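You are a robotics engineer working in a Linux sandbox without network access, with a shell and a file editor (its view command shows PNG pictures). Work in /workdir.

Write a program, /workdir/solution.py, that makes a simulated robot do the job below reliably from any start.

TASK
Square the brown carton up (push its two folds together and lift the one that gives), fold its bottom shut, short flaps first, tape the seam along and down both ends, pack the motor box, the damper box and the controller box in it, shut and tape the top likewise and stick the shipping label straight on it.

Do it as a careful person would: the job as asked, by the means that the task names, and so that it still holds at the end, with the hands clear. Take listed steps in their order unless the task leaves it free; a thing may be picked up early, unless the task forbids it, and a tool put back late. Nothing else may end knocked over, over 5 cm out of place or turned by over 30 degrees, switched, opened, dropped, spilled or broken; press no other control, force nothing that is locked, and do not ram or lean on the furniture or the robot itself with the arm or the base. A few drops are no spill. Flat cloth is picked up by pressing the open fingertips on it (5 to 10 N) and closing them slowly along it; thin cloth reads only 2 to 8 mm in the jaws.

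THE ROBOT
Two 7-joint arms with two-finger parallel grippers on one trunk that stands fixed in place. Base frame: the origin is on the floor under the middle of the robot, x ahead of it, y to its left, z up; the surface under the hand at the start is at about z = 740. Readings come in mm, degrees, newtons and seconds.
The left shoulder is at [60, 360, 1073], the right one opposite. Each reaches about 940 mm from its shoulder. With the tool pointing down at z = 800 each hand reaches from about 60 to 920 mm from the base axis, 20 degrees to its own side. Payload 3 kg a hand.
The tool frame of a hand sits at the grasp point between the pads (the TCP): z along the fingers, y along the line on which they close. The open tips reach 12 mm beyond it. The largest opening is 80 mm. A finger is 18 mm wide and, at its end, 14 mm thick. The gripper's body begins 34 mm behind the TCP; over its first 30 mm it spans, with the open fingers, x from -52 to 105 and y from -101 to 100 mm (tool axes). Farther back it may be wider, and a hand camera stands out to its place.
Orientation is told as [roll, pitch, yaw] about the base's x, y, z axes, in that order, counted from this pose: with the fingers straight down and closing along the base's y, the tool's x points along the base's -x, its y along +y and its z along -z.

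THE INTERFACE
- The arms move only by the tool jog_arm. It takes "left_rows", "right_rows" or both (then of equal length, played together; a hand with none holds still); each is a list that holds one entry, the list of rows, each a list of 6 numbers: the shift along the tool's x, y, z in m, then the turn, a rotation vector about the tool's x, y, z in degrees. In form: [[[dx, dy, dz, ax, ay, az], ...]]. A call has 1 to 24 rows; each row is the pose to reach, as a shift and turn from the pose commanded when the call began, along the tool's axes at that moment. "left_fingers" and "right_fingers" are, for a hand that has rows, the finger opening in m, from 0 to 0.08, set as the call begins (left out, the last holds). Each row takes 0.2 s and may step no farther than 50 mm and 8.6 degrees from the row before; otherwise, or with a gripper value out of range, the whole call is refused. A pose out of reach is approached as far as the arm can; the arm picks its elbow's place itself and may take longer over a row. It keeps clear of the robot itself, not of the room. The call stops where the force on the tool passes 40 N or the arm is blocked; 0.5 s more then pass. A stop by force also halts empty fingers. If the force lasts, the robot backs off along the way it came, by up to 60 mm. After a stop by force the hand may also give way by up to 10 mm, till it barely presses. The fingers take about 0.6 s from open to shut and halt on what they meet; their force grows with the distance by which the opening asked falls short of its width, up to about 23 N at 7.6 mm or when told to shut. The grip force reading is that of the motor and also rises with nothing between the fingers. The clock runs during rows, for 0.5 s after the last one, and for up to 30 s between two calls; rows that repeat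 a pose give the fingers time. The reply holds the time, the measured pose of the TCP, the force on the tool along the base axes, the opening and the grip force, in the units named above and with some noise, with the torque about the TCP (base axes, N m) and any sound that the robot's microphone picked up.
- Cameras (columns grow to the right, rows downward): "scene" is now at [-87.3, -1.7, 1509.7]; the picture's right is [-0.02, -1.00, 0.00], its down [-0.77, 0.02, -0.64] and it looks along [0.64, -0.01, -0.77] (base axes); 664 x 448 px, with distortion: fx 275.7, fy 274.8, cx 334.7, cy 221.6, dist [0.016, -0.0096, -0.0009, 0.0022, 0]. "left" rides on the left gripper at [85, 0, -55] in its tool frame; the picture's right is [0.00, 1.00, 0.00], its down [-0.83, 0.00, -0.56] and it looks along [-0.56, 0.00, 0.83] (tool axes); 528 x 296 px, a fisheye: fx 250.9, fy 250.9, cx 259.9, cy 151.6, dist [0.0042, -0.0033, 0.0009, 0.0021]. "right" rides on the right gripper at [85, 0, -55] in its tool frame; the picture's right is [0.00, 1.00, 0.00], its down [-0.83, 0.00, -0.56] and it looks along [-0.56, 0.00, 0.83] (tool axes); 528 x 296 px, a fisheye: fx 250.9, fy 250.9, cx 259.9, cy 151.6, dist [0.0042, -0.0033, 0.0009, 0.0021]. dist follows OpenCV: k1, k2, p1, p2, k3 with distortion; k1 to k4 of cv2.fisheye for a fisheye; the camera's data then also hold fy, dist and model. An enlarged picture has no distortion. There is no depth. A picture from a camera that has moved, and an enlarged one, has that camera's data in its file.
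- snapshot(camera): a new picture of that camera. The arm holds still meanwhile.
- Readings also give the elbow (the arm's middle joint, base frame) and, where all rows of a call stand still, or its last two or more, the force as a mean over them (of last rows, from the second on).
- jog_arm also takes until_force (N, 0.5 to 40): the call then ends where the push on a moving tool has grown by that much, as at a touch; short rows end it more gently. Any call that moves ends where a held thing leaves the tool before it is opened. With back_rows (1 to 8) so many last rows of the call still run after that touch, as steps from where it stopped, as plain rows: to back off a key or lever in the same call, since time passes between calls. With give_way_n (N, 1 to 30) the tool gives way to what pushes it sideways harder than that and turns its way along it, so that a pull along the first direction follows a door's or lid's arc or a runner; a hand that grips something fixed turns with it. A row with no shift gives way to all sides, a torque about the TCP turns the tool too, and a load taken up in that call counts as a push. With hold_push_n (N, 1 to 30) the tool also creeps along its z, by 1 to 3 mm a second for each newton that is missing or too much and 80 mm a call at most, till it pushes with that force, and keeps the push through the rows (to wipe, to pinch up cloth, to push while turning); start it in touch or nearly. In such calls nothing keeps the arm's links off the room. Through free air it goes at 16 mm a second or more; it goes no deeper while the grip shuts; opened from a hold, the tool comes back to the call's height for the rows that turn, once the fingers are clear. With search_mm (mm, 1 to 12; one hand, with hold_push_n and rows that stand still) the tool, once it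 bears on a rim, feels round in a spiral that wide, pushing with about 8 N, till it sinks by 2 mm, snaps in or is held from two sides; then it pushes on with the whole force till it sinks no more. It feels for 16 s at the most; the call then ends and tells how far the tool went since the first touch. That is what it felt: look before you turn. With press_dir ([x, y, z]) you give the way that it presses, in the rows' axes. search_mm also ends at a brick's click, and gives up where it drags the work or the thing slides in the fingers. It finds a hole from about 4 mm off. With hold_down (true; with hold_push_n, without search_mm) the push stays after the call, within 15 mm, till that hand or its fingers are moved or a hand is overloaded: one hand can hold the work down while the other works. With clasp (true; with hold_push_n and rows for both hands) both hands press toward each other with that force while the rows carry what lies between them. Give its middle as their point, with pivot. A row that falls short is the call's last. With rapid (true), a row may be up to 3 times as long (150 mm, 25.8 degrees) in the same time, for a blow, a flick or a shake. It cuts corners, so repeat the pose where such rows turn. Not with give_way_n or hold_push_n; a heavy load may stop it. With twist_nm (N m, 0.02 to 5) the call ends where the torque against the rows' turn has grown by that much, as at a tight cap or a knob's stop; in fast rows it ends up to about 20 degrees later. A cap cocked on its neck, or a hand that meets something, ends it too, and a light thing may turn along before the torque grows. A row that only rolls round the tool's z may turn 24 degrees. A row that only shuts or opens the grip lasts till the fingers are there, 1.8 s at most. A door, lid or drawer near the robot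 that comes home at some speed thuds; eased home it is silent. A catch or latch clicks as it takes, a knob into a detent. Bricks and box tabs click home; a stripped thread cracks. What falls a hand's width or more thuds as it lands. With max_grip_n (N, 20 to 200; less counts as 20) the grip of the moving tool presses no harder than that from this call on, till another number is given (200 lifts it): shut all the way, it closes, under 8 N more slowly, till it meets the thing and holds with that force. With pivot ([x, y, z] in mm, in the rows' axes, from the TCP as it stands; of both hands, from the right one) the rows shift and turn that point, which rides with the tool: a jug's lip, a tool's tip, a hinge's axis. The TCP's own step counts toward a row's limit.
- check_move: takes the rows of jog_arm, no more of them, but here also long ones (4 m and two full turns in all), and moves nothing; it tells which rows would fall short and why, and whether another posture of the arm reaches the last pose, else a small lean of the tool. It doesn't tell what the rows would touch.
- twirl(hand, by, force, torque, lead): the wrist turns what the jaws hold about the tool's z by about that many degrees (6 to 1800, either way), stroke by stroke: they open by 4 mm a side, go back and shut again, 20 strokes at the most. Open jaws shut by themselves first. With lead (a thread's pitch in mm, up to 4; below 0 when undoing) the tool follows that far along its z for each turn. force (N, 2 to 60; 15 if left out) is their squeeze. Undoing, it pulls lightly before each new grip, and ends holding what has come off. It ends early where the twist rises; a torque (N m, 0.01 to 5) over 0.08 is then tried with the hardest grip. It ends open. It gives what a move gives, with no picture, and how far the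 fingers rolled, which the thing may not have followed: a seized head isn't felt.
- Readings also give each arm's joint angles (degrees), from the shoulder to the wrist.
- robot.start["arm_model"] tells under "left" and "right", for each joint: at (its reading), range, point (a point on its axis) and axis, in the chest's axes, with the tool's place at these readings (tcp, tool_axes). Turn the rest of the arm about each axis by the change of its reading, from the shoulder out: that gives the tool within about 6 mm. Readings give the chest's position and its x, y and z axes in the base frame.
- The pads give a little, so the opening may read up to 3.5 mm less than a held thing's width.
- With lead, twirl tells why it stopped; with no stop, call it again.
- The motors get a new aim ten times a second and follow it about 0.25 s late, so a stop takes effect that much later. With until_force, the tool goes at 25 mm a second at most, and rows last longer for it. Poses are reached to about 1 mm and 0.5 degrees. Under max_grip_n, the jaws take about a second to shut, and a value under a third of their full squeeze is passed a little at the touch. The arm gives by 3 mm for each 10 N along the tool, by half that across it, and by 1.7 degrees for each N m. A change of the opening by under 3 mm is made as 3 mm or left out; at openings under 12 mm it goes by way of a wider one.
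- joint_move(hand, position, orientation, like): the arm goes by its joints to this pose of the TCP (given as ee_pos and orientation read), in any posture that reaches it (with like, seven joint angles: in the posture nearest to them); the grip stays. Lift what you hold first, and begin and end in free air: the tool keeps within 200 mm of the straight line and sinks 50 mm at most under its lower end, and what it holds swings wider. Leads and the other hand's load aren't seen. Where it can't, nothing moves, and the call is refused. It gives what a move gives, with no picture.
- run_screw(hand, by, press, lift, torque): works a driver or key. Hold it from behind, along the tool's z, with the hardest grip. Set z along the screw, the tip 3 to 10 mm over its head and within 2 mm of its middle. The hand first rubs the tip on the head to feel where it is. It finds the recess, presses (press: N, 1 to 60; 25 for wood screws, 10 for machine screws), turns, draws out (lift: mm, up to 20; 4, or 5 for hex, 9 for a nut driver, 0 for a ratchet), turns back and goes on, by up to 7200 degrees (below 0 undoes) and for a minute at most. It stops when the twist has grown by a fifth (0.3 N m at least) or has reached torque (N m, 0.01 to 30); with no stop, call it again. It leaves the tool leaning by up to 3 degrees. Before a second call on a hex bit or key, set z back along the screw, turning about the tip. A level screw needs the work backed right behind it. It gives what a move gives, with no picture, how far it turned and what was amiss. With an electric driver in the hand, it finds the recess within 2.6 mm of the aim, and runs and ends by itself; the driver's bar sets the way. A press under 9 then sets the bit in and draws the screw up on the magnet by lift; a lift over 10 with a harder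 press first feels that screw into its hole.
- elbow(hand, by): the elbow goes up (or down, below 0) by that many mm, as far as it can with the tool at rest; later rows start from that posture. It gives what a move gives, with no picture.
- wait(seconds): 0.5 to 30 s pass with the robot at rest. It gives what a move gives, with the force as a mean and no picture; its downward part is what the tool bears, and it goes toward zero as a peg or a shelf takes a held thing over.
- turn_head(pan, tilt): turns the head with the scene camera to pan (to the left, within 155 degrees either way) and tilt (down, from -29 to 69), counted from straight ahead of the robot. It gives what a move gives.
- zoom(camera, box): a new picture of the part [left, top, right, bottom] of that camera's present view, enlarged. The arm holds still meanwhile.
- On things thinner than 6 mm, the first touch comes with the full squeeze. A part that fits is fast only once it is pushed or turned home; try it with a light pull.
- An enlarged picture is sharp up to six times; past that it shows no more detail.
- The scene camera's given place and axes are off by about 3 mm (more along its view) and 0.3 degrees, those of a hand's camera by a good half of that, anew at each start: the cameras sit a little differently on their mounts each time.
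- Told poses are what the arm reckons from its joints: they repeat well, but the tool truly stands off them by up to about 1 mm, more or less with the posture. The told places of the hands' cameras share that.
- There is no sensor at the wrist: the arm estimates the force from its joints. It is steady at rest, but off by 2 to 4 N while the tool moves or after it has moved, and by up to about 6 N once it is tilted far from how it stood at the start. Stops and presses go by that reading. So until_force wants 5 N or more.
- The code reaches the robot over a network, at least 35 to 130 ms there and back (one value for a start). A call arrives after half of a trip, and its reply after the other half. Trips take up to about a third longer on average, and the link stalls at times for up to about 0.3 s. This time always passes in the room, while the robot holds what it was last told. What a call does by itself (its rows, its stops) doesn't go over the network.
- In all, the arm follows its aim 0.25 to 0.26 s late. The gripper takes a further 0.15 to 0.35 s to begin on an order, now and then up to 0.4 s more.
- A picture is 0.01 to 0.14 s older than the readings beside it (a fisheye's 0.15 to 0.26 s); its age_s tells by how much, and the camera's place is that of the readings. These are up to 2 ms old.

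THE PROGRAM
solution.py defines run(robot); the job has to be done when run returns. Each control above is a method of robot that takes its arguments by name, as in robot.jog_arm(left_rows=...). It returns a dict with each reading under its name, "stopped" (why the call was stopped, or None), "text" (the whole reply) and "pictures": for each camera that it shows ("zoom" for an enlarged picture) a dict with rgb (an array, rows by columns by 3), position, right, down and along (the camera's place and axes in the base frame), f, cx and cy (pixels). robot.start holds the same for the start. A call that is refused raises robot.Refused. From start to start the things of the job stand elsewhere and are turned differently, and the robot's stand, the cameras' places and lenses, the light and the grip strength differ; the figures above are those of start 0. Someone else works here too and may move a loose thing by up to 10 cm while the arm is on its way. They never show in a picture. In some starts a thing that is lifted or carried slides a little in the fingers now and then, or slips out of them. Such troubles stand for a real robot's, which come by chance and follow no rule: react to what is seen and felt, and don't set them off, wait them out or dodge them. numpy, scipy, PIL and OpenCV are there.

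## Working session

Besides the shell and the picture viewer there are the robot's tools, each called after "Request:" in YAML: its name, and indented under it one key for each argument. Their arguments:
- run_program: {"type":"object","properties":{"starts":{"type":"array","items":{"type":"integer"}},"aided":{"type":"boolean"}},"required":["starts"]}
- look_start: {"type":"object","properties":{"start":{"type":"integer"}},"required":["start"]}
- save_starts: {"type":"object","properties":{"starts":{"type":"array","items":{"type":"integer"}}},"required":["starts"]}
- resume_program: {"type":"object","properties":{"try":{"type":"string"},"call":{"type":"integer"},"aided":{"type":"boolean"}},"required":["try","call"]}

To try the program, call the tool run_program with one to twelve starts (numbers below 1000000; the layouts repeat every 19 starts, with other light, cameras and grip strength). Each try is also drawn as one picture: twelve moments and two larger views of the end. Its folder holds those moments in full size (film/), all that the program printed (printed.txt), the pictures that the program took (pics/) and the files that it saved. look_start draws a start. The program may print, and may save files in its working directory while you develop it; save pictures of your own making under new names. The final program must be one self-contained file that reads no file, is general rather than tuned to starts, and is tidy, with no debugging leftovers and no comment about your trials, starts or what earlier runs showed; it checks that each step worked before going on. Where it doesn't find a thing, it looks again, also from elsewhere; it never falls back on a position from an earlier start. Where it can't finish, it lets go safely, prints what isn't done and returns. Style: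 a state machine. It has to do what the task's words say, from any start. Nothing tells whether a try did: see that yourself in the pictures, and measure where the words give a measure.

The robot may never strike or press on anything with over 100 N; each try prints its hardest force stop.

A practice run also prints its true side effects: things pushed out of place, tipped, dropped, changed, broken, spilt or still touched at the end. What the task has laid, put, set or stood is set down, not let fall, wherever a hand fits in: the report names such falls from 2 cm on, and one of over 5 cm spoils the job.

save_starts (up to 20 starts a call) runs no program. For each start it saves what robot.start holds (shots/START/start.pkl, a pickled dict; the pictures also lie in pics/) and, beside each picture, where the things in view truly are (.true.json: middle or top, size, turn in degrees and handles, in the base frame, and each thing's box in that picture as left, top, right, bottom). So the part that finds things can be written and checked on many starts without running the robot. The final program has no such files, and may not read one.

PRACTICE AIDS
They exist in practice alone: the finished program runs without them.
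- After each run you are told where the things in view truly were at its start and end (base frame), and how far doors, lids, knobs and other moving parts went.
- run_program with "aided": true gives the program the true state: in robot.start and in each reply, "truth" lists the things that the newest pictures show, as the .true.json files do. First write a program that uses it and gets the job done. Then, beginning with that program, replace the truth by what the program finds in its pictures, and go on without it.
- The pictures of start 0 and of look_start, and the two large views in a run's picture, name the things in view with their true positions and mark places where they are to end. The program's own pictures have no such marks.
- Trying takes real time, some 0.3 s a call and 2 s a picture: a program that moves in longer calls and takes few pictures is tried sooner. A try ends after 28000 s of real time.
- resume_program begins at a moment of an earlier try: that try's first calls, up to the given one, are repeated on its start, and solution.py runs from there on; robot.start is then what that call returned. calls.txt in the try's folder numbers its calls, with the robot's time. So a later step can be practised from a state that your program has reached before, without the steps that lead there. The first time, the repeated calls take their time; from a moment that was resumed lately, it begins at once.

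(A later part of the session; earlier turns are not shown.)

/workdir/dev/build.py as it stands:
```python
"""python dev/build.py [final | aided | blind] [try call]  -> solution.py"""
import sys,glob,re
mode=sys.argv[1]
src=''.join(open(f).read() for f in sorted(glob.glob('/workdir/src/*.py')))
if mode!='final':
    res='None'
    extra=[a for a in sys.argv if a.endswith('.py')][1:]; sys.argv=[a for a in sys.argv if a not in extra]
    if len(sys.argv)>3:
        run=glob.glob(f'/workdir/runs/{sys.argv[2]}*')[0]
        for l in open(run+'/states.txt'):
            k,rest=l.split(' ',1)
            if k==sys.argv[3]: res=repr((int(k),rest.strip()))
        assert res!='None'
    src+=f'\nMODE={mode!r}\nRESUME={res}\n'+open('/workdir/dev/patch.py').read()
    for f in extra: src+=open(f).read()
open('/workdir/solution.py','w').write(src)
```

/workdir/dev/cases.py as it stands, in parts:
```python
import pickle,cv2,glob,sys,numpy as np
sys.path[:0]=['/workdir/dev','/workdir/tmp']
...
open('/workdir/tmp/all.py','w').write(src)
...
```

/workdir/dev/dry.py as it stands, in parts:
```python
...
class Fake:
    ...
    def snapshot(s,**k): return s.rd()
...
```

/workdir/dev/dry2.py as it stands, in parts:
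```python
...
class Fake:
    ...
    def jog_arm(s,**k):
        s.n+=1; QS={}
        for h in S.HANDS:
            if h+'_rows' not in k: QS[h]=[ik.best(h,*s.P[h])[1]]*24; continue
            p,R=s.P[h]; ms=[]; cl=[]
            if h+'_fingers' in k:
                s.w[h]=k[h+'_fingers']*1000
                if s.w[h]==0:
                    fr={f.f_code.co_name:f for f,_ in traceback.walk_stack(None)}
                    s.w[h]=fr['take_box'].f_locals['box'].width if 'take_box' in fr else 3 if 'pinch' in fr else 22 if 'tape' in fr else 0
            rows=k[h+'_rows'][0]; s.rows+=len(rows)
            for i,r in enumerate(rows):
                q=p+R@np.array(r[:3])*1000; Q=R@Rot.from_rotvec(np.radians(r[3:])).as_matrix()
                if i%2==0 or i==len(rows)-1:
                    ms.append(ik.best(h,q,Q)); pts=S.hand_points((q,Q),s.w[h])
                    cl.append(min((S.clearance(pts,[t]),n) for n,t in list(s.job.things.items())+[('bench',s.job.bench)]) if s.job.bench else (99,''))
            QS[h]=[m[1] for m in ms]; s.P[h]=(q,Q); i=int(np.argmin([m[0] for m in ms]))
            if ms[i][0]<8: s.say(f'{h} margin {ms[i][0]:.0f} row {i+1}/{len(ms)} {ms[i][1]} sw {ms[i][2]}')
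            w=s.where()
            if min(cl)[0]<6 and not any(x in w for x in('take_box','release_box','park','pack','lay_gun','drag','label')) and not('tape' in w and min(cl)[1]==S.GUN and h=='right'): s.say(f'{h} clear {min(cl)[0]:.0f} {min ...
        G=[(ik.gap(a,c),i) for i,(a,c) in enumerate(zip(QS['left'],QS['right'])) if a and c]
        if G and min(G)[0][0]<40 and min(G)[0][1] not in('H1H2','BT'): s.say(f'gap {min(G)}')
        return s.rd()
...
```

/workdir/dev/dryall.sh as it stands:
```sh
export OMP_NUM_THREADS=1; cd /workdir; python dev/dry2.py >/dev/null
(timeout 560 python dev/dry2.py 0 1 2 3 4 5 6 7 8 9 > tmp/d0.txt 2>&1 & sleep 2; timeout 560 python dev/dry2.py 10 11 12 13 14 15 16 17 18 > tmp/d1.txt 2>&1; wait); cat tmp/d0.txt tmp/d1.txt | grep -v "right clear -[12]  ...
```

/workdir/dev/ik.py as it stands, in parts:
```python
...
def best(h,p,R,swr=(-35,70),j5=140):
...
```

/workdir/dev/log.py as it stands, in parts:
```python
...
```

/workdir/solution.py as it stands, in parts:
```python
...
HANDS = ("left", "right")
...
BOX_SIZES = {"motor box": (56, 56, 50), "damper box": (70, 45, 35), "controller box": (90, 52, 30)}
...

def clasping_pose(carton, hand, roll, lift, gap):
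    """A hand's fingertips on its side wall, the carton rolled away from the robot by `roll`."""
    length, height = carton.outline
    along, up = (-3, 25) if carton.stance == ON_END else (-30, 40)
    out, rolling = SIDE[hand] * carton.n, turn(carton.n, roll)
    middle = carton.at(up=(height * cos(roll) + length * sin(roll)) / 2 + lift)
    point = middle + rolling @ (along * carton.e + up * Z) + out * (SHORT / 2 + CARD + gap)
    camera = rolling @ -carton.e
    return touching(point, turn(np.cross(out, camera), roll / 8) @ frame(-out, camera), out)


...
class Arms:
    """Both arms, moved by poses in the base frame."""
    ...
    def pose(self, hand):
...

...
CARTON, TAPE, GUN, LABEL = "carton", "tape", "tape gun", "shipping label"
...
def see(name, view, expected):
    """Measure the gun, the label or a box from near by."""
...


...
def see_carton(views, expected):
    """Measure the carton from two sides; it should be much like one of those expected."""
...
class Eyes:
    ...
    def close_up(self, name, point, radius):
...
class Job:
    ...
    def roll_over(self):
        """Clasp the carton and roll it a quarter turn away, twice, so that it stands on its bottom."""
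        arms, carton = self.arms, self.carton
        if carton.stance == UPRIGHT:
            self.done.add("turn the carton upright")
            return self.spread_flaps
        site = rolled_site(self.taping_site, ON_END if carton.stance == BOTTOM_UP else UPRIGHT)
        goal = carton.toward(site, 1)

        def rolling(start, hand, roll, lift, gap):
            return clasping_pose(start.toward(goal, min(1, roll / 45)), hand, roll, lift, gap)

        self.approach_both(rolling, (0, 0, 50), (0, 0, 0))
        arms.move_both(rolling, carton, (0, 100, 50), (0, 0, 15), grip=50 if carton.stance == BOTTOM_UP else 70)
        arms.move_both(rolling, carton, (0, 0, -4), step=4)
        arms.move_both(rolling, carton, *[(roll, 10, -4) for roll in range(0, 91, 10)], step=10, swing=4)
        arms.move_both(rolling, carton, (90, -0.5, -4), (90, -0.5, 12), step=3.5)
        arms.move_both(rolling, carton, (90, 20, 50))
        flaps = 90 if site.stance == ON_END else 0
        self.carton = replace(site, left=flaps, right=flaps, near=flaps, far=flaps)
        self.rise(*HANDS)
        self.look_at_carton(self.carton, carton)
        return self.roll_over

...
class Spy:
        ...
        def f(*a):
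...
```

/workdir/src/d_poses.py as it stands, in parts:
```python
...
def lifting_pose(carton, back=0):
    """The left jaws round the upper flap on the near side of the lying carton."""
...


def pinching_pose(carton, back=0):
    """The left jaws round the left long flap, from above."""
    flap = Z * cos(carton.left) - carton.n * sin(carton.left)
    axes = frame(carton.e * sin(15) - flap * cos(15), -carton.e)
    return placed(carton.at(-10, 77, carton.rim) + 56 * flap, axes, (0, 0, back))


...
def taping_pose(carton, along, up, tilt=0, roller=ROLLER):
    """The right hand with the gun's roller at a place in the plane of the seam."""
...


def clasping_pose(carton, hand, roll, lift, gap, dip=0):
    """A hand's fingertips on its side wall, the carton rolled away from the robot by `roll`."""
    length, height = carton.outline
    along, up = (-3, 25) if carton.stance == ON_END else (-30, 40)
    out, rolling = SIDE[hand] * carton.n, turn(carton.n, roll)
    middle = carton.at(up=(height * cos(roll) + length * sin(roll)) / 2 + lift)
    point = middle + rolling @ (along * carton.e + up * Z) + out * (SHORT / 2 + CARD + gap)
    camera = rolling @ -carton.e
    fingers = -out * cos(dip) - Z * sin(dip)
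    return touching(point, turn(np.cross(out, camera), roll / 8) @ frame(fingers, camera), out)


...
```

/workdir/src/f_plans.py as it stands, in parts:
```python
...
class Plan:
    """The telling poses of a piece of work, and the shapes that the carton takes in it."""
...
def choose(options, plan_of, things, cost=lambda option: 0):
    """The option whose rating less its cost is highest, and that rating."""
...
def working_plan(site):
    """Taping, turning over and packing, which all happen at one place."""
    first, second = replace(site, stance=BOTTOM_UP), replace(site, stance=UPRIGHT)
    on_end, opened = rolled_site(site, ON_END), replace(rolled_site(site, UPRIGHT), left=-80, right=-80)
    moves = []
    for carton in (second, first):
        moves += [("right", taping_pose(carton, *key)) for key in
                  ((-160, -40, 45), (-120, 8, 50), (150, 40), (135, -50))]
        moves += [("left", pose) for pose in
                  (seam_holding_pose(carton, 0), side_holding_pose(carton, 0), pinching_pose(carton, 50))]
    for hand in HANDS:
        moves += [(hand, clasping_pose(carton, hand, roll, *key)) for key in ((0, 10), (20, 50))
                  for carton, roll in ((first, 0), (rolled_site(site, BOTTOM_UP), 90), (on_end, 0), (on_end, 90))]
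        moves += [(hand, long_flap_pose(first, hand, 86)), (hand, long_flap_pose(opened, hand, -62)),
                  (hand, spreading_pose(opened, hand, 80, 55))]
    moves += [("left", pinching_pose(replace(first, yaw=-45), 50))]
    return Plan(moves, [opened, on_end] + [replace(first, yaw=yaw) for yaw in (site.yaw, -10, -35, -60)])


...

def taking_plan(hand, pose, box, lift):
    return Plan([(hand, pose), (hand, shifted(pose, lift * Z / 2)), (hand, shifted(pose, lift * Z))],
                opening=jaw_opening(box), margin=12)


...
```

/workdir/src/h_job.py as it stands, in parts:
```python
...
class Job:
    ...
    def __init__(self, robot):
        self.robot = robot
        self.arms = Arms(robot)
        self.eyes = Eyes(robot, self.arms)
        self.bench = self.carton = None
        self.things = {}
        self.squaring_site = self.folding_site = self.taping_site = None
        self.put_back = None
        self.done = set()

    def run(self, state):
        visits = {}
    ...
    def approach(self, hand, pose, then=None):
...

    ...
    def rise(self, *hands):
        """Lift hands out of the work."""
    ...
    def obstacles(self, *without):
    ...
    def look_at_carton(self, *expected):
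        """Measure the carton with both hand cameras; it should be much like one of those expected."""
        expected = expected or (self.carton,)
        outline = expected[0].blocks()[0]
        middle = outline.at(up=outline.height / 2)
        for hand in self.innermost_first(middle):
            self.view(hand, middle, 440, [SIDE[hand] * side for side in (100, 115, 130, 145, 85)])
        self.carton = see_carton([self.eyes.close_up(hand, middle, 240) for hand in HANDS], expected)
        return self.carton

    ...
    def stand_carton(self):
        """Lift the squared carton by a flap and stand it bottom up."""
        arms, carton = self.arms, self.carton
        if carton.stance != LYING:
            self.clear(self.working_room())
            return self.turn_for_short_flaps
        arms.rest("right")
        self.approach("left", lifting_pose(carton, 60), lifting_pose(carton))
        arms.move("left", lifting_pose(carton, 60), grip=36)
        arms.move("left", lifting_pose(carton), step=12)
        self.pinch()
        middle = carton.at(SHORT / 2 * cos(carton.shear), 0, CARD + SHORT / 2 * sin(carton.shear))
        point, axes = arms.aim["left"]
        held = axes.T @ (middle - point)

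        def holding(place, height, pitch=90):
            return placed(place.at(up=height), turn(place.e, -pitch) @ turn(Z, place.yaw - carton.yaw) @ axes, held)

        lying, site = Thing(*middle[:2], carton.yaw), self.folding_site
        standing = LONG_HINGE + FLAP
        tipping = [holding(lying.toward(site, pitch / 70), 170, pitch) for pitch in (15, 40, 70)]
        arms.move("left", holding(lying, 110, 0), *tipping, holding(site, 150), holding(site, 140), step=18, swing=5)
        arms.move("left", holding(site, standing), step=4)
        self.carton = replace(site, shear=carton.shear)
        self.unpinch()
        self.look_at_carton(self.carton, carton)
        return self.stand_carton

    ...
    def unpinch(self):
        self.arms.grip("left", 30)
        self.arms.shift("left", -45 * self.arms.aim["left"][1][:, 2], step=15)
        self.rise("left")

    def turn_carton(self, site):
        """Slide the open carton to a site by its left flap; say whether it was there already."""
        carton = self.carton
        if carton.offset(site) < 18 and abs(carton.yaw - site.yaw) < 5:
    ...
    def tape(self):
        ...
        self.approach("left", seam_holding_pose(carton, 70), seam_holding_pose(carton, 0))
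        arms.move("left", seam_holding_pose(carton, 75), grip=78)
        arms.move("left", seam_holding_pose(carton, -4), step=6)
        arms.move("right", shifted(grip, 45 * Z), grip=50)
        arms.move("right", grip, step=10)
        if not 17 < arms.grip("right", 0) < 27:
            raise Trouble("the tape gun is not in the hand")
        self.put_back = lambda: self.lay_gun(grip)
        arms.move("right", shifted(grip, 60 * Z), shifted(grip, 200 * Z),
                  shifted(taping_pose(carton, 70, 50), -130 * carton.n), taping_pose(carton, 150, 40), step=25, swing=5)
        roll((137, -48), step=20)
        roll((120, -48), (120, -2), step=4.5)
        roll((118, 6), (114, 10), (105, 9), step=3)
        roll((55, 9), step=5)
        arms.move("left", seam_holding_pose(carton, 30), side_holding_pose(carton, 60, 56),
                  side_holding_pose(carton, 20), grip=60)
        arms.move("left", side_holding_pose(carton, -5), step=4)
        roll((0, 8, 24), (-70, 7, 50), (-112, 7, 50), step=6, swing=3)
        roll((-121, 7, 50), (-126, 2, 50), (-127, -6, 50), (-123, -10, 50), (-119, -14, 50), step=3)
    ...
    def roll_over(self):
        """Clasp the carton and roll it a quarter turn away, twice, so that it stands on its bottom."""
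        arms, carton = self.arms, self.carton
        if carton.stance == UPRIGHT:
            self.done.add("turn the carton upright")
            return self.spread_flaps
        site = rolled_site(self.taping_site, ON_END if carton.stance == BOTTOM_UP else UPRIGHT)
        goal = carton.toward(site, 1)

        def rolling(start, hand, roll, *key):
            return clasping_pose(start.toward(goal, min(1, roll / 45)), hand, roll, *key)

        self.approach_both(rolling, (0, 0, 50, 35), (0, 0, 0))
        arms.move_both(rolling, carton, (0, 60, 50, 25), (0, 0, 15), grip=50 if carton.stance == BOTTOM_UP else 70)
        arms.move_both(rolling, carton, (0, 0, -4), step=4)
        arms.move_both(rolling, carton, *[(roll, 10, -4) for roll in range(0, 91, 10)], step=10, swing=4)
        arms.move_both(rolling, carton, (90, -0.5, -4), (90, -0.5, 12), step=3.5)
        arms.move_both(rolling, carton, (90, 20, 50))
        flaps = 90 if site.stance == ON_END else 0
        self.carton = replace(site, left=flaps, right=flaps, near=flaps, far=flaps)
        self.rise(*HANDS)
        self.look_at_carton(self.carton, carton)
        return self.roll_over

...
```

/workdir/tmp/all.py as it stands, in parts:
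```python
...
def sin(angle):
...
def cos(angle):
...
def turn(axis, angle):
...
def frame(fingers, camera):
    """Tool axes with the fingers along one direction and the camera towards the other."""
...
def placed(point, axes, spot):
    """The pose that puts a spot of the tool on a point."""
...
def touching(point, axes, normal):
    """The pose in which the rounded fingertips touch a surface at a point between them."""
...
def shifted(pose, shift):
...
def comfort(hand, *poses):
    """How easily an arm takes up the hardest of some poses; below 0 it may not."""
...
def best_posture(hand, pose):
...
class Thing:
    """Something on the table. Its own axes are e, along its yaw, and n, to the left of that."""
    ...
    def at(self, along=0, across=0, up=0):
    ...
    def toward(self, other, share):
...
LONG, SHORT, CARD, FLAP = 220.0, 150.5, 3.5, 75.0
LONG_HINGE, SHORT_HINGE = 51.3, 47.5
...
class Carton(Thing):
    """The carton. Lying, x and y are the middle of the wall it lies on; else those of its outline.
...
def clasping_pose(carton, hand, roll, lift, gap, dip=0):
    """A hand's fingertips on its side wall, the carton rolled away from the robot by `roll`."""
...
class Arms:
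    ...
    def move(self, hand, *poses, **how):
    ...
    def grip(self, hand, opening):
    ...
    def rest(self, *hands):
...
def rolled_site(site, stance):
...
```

```bash
cd /workdir; python dev/log.py 074 205 235 -q | cut -c1-220; cat > tmp/q.py <<'E'
import sys; sys.path.insert(0,'dev')
from cases import *
import ik
for site in ((506,-180,20),(533,-240,20),(567,-120,25),(553,-280,15)):
    c=S.Carton(*site,S.BOTTOM_UP); print(site)
    for key in ((0,200,50,35),(0,60,50,25),(0,30,32,12),(0,20,50,0),(0,0,15,0),(0,0,0,0),(20,10,0,0),(45,10,0,0),(90,10,0,0)):
        cc=c.toward(S.rolled_site(c,S.BOTTOM_UP),min(1,key[0]/45))
        p=S.clasping_pose(cc,'left',*key); print('  ',key,round(S.comfort('left',p)),S.best_posture('left',p).round(),ik.best('left',*p)[1:])
E
python tmp/q.py
```

```text
205 J tape:1441 view:1090 | r [520,-422,1156] F[2,-2,-1] w55 q[3,-18,-12,125,4,72,-90]
    see_carton  C(544.5 -278.4 15.5 bottom up 88.1 83.5 98.0 90 90) 0.7s
      true C(545.0 -279.0 15.0 bottom up 87.4 90.3 90.4 93.5 92.2)
== roll_over 207
208 J roll_over:1466 approach:1034 | r [553,-422,1111] F[-2,-2,-2] w55 q[-41,24,13,103,57,121,-43]
209 J roll_over:1466 approach:1034 | l [479,-151,1110] F[-2,-2,4] w60 q[-21,16,69,124,136,41,-72]
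210 roll_over:1467 | l [489,-185,869] F[-2,0,5] w50 q[2,53,45,112,132,50,-98] | r [544,-389,870] F[0,-3,-1] w50 q[-36,47,12,103,49,105,-62]
211 roll_over:1468 | l [493,-200,869] F[-5,11,4] w50 q[4,54,45,110,133,48,-97] | r [540,-375,870] F[4,-13,-2] w50 q[-35,45,12,106,50,103,-62]
212 roll_over:1469 | l [568,-184,919] F[-4,8,2] w50 q[-7,61,61,98,107,20,-3] | r [593,-367,920] F[1,-13,0] w50 q[-27,35,6,109,60,96,20]
213 roll_over:1469 | l [577,-183,894] F[-5,9,2] w50 q[-6,64,60,96,98,20,17] | r [602,-366,895] F[2,-11,-2] w50 q[-25,39,4,105,58,95,33]
214 roll_over:1470 | l [574,-172,885] F[-1,-2,2] w50 q[-8,64,59,98,98,21,15] | r [603,-377,885] F[0,-3,-1] w50 q[-25,41,4,103,57,96,32]
215 roll_over:1471 | l [568,-134,905] F[-2,-1,1] w50 q[-14,59,61,106,99,22,15] | r [608,-414,904] F[0,-2,0] w50 q[-28,41,3,99,55,100,34]
216 roll_over:1474 rise:1050 | l [568,-134,1100] F[-2,0,2] w50 q[-23,38,74,110,90,19,44] | r [608,-414,1100] F[0,-4,-2] w50 q[-29,23,4,99,60,111,49]
217 J roll_over:1475 view:1090 | r [524,-425,1180] F[0,-1,-1] w50 q[2,-17,-12,121,4,76,-90]
218 J roll_over:1475 view:1090 | l [523,-134,1180] F[0,0,1] w50 q[40,18,6,81,2,75,-34]
    see_carton  C(548.5 -277.8 8.8 on end 90 90 90 90 90) 0.4s
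      true C(549.4 -280.1 8.0 on end 90 90 90 90 90)
== roll_over 220
221 J roll_over:1466 approach:1034 | r [567,-420,1158] F[-1,-2,-4] w50 q[-39,18,10,105,65,120,-38]
222 J roll_over:1466 approach:1034 | l [528,-141,1158] F[-2,0,2] w50 q[-22,18,66,116,115,41,-52]
223 roll_over:1467 | l [532,-176,878] F[-1,1,3] w70 q[-1,55,46,106,115,45,-84] | r [561,-385,878] F[-1,-4,-3] w70 q[-34,44,9,106,56,103,-62]
224 roll_over:1468 | l [534,-190,878] F[-7,13,6] w70 q[1,56,45,103,116,43,-83] | r [559,-371,880] F[0,-14,0] w70 q[-33,43,10,108,57,102,-62]
225 roll_over:1469 | l [559,-186,870] F[-8,9,3] w70 q[-4,64,56,98,108,24,-6] | r [586,-368,874] F[5,-12,-2] w70 q[-24,40,2,108,61,95,16]
226 roll_over:1469 | l [560,-186,842] F[-6,11,3] w70 q[-3,67,55,95,102,23,11] | r [588,-369,845] F[5,-12,-2] w70 q[-22,44,1,105,59,94,28]
227 roll_over:1470 | l [559,-174,833] F[-2,-1,2] w70 q[-4,67,55,97,103,24,9] | r [588,-378,834] F[0,-2,-2] w70 q[-23,46,1,102,58,95,27]
228 roll_over:1471 | l [553,-137,854] F[-2,0,2] w70 q[-12,63,57,105,103,25,8] | r [594,-417,853] F[0,-2,-2] w70 q[-25,46,0,99,56,99,29]
229 roll_over:1474 rise:1050 | l [554,-136,1051] F[-3,0,3] w70 q[-22,42,72,111,98,19,32] | r [594,-417,1050] F[-1,-3,-2] w70 q[-27,25,0,103,58,109,43]
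230 J roll_over:1475 view:1090 | r [523,-425,1155] F[0,0,0] w70 q[-4,-17,-6,124,7,72,-92]
231 J roll_over:1475 view:1090 | l [523,-134,1156] F[-1,-1,0] w70 q[38,17,9,85,2,71,-34]
    see_carton  C(548.5 -279.2 7.6 upright 93.0 2.5 4.5 0 0) 0.7s
      true C(548.5 -280.0 7.0 upright 92.5 0.6 1.0 0.1 0.0)
== roll_over 233
== spread_flaps 233
234 J spread_flaps:1483 approach:1034 | l [542,-225,1024] F[-2,0,2] w70 q[67,33,-24,86,34,49,-53]
235 J spread_flaps:1483 approach:1034 | r [555,-336,1024] F[0,0,0] w70 q[2,-3,-6,130,25,60,-114]
(506, -180, 20)
   (0, 200, 50, 35) 30 [ -1. -13.  50. 138. 102.  24. -18.] ([57, -8, -5, 137, 100, 15, -22], 1)
   (0, 60, 50, 25) 23 [ 43.   9.   2. 139. 141.  37. -68.] ([-25, 55, 66, 149, -8, -41, 36], 51)
   (0, 30, 32, 12) 18 [ -1.  24.  42. 138. 145.  50. -90.] ([-23, 76, 60, 142, -25, -48, 28], 70)
   (0, 20, 50, 0) 24 [ -20.   40.   53.  140.  136.   60. -104.] ([-35, 61, 65, 138, 131, 44, -119], 55)
   (0, 0, 15, 0) 22 [ -10.   44.   47.  134.  138.   60. -104.] ([-28, 65, 62, 131, 132, 44, -121], 57)
   (0, 0, 0, 0) 21 [  -8.   45.   46.  131.  139.   59. -104.] ([-25, 66, 62, 128, 133, 43, -121], 57)
   (20, 10, 0, 0) 26 [-12.  36.  50. 132. 134.  54. -74.] ([-27, 55, 66, 129, 131, 40, -88], 49)
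   (45, 10, 0, 0) 38 [-16.  35.  53. 127. 123.  47. -38.] ([-13, 33, 50, 127, 124, 49, -36], 24)
   (90, 10, 0, 0) 45 [ 18.  31.  16. 121. 119.  55.  22.] ([32, 29, 1, 121, 122, 61, 25], 0)
(533, -240, 20)
   (0, 200, 50, 35) 34 [-45. -25.  91. 127. 106.  35. -10.] ([86, 3, -33, 126, 98, 15, -17], -2)
   (0, 60, 50, 25) 22 [ 47.  17.   1. 127. 141.  33. -66.] ([-12, 53, 60, 137, -9, -38, 43], 45)
   (0, 30, 32, 12) 15 [ 13.  29.  32. 126. 148.  46. -88.] ([-15, 79, 62, 131, -21, -45, 28], 70)
   (0, 20, 50, 0) 20 [  -7.   43.   48.  130.  140.   57. -102.] ([-25, 66, 65, 126, 135, 40, -121], 58)
   (0, 0, 15, 0) 19 [  -3.   49.   46.  122.  140.   55. -104.] ([-18, 69, 62, 119, 135, 40, -121], 59)
   (0, 0, 0, 0) 18 [   2.   48.   43.  119.  142.   55. -102.] ([-16, 70, 62, 116, 135, 39, -121], 59)
   (20, 10, 0, 0) 24 [ -3.  42.  47. 119. 136.  49. -74.] ([-18, 61, 64, 116, 132, 35, -89], 52)
   (45, 10, 0, 0) 36 [ -7.  43.  51. 114. 123.  40. -38.] ([-7, 43, 51, 114, 123, 40, -38], 32)
   (90, 10, 0, 0) 44 [ 18.  38.  21. 108. 118.  48.  24.] ([39, 36, -2, 109, 124, 57, 30], -1)
(567, -120, 25)
   (0, 200, 50, 35) 32 [-10. -13.  50. 138. 100.  27. -18.] ([75, -9, -30, 137, 96, 14, -22], 5)
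   (0, 60, 50, 25) 27 [ 36.   9.   0. 139. 136.  38. -66.] ([45, 9, -8, 139, 136, 39, -65], -1)
   (0, 30, 32, 12) 22 [ -9.  24.  42. 138. 141.  50. -88.] ([-24, 33, 56, 136, 140, 43, -96], 27)
   (0, 20, 50, 0) 27 [ -28.   41.   53.  140.  132.   58. -102.] ([-43, 61, 65, 137, 128, 42, -116], 55)
   (0, 0, 15, 0) 26 [ -18.   44.   47.  133.  134.   59. -102.] ([-34, 63, 61, 131, 129, 44, -116], 54)
   (0, 0, 0, 0) 25 [ -16.   45.   46.  131.  135.   58. -102.] ([-32, 63, 61, 128, 130, 43, -116], 54)
   (20, 10, 0, 0) 34 [-22.  38.  51. 130. 127.  52. -70.] ([-30, 47, 60, 129, 124, 45, -76], 39)
   (45, 10, 0, 0) 44 [ 12.  25.  14. 126. 119.  65. -22.] ([24, 24, 1, 126, 121, 68, -20], 0)
   (90, 10, 0, 0) 45 [ 15.  33.   9. 116. 109.  61.  28.] ([25, 32, -1, 117, 112, 65, 30], -1)
(553, -280, 15)
   (0, 200, 50, 35) 26 [-59. -33.  99. 119. 106.  46.  -8.] ([9, 12, 45, 118, 82, 12, -11], 9)
   (0, 60, 50, 25) 34 [ 34.  24.  15. 117. 130.  29. -62.] ([48, 23, -1, 118, 130, 33, -58], 0)
   (0, 30, 32, 12) 25 [ 12.  37.  35. 115. 137.  40. -84.] ([4, 41, 44, 114, 136, 36, -89], 27)
   (0, 20, 50, 0) 28 [ -4.  48.  47. 119. 132.  50. -96.] ([-15, 61, 59, 117, 127, 40, -106], 50)
   (0, 0, 15, 0) 27 [  3.  52.  44. 111. 132.  50. -96.] ([-7, 63, 55, 110, 128, 41, -104], 48)
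   (0, 0, 0, 0) 26 [  4.  54.  44. 108. 133.  48. -96.] ([-4, 62, 53, 107, 129, 41, -102], 46)
   (20, 10, 0, 0) 29 [  2.  48.  47. 109. 131.  43. -70.] ([-9, 61, 61, 106, 126, 33, -80], 50)
   (45, 10, 0, 0) 37 [  0.  47.  48. 105. 123.  37. -36.] ([2, 45, 46, 105, 123, 38, -35], 31)
   (90, 10, 0, 0) 44 [ 25.  43.  17.  99. 117.  45.  28.] ([40, 41, 0, 100, 123, 53, 32], 0)
```

```bash
cd /workdir; sed -i 's/j5=140/j5=156/' dev/ik.py; python - <<'E'
def rep(a,b,n=1):
    global s
    assert s.count(a)==n,(a,s.count(a)); s=s.replace(a,b)
p='src/h_job.py'; s=open(p).read()
rep("(0, 0, 50, 35), (0, 0, 0))","(0, 0, 50), (0, 0, 0))"); rep("(0, 60, 50, 25), (0, 0, 15)","(0, 100, 50), (0, 0, 15)")
a=s.index("        middle = carton.at(SHORT / 2 * cos(carton.shear)"); b=s.index("        self.carton = replace(site, shear=carton.shear)")
s=s[:a]+'''        arms.move("left", *way[:-1], step=18, swing=5)
        arms.move("left", way[-1], step=4)
'''+s[b:]
rep('''        arms.rest("right")
        self.approach("left", lifting_pose(carton, 60), lifting_pose(carton))
''','''        site = self.folding_site
        way = choose_tipping(carton, site, self.obstacles())
        arms.rest("right")
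        self.approach("left", lifting_pose(carton, 60), lifting_pose(carton))
''')
rep('''        arms.move("right", shifted(grip, 60 * Z), shifted(grip, 200 * Z),
                  shifted(taping_pose(carton, 70, 50), -130 * carton.n), taping_pose(carton, 150, 40), step=25, swing=5)
''','''        beside = shifted(taping_pose(carton, 560 - carton.x, 45), -130 * carton.n)
        arms.move("right", shifted(grip, 70 * Z), shifted(grip, 190 * Z + min(0, 560 - grip[0][0]) * X), beside,
                  taping_pose(carton, 150, 35), step=25, swing=5)
''')
open(p,'w').write(s)
p='src/d_poses.py'; s=open(p).read()
rep('def clasping_pose(carton, hand, roll, lift, gap, dip=0):','def clasping_pose(carton, hand, roll, lift, gap):')
rep('''    fingers = -out * cos(dip) - Z * sin(dip)
    return touching(point, turn(np.cross(out, camera), roll / 8) @ frame(fingers, camera), out)''','''    return touching(point, turn(np.cross(out, camera), roll / 8) @ frame(-out, camera), out)''')
rep('''def pinching_pose(''','''def tipping_way(carton, shift, swing, site):
    """The left hand's way with the lying carton: up, tipped while it shifts and swings, and down on a site."""
    point, axes = lifting_pose(carton)
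    middle = carton.at(SHORT / 2 * cos(carton.shear), 0, CARD + SHORT / 2 * sin(carton.shear))
    start, end = Thing(*middle[:2], carton.yaw), Thing(*(middle[:2] + shift), carton.yaw + swing)
    keys = ([(start, 110, 0)] + [(start.toward(end, pitch / 65), 168, pitch) for pitch in (15, 40, 65)]
            + [(end, 145, 90), (site, 140, 90), (site, LONG_HINGE + FLAP, 90)])
    return [placed(place.at(up=height), turn(place.e, -pitch) @ turn(Z, place.yaw - carton.yaw) @ axes,
                   axes.T @ (middle - point)) for place, height, pitch in keys]


def pinching_pose(''')
open(p,'w').write(s)
p='src/f_plans.py'; s=open(p).read()
rep("(150, 40), (135, -50))]","(150, 35), (135, -50))]")
rep('''def taking_plan(''','''def choose_tipping(carton, site, things):
    def plan(option):
        return Plan([("left", pose) for pose in tipping_way(carton, *option, site)[1:5]], opening=0, margin=40)

    options = product(product((0, -40, -80), (0, 30, 60)), (0, 20, 40))
    option, _ = choose(options, plan, things, lambda option: 0.1 * np.hypot(*option[0]) + 0.1 * option[1])
    return tipping_way(carton, *option, site)


def taking_plan(''')
open(p,'w').write(s)
E
sed -i "s/'take_box','release_box'/'take_box','carry','release_box'/" dev/dry2.py
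bash dev/dryall.sh; grep -v "carry\|Pinch(pitch=45, side=1, slew=0\|gap (([23][0-9]" tmp/d.txt | cut -c1-150 | tr '\n' ' ' | sed 's/== /\n/g; s/  */ /g'
```

```text
0 
1 tape:1476 right clear 1 bench fold_short_flaps:1414 right clear 5 bench tape:1466 right clear 0 bench tape:1467 right clear 4 bench 
2 
3 
4 
5 
6 nudge controller box 
7 roll_over:1511 left clear 5 shipping label 
8 Pinch(pitch=45, side=-1, slew=30) 
9 nudge controller box 
10 
11 square:1328 left clear 0 controller box nudge controller box nudge damper box 
12 nudge controller box Pinch(pitch=45, side=-1, slew=30) stick_label:1599 gap ((12, 'AB', 'H1H2'), 0) stick_label:1600 gap ((18, 'AB', 'H1H2'), 0) 
13 nudge controller box pack:1551 right margin -99 row 9/13 None sw None 
14 nudge controller box 
15 nudge controller box 
16 
17 stand_carton:1370 left clear 1 bench stand_carton:1371 left clear 5 bench 
18 slow clear_table 27 square:1330 left margin 3 row 5/5 [7, -50, 0, 171, 11, 56, -74] sw 0 tape:1476 right margin 7 row 2/13 [-24, -14, 7, 167, 56, 107, -29] sw -2 tape:1476 right clear 1 bench tape:1466 right clear 4 bench 
```

```bash
cd /workdir; python - <<'E'
def rep(a,b,n=1):
    global s
    assert s.count(a)==n,(a,s.count(a)); s=s.replace(a,b)
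p='src/h_job.py'; s=open(p).read()
rep('''        self.carton = see_carton([self.eyes.close_up(hand, middle, 240) for hand in HANDS], expected)
''','''        self.views = [self.eyes.close_up(hand, middle, 240) for hand in HANDS]
        self.carton = see_carton(self.views, expected)
''')
rep('''        self.things = {}
''','''        self.things, self.views = {}, []
''')
rep('''        self.rise("left")
        self.done.add("stick the label on")
''','''        self.rise("left")
        self.look_at_carton()
        see(LABEL, self.views[0], target)
        self.done.add("stick the label on")
''')
open(p,'w').write(s)
E
cat > dev/x_hold.py <<'E'

_glide=Arms.glide; SHUT={}
def glide(s,*a,**k):
    hs=[h for h in HANDS if h in k]
    if k.get('grip') is not None:
        for h in hs: SHUT[h]=k['grip']==0
    _glide(s,*a,**k)
    fr=[f.name for f in traceback.extract_stack()]
    for h in hs:
        if (SHUT.get(h) and not(h=='left' and ('tape' in fr or 'stick_label' in fr)) and not {'turn_carton','nudge'}&set(fr)) or 'stick_label' in fr and h=='right' and s.aim[h][0][2]<900:
            s.robot.snapshot(camera=h); p,R=s.pose(h); T=s.robot.truth
            c=[(np.linalg.norm(np.array(t['centre'])-p),n,t) for n,t in T.items() if t['n']==s.robot.n and n in('red tape gun','shipping label',*BOX_SIZES)]
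            if c and min(c)[0]<130:
                _,n,t=min(c); s.robot.log.write(f"      held {n[:8]} {(R.T@(np.array(t['centre'])-p)).round().astype(int).tolist()} yaw {t['yaw']} tilt {t['tilt']} c {t['centre']} z {t['foot_top_z']}"+(f" h {(R.T@(np.array(t['handles'][0])-p)).round().astype(int).tolist()}" if 'handles' in t else '')+'\n')
Arms.glide=glide; MAX_TROUBLE=3
E
python dev/build.py blind dev/x_hold.py; python -c "import ast;ast.parse(open('solution.py').read())"
```

```text
(no output)
```

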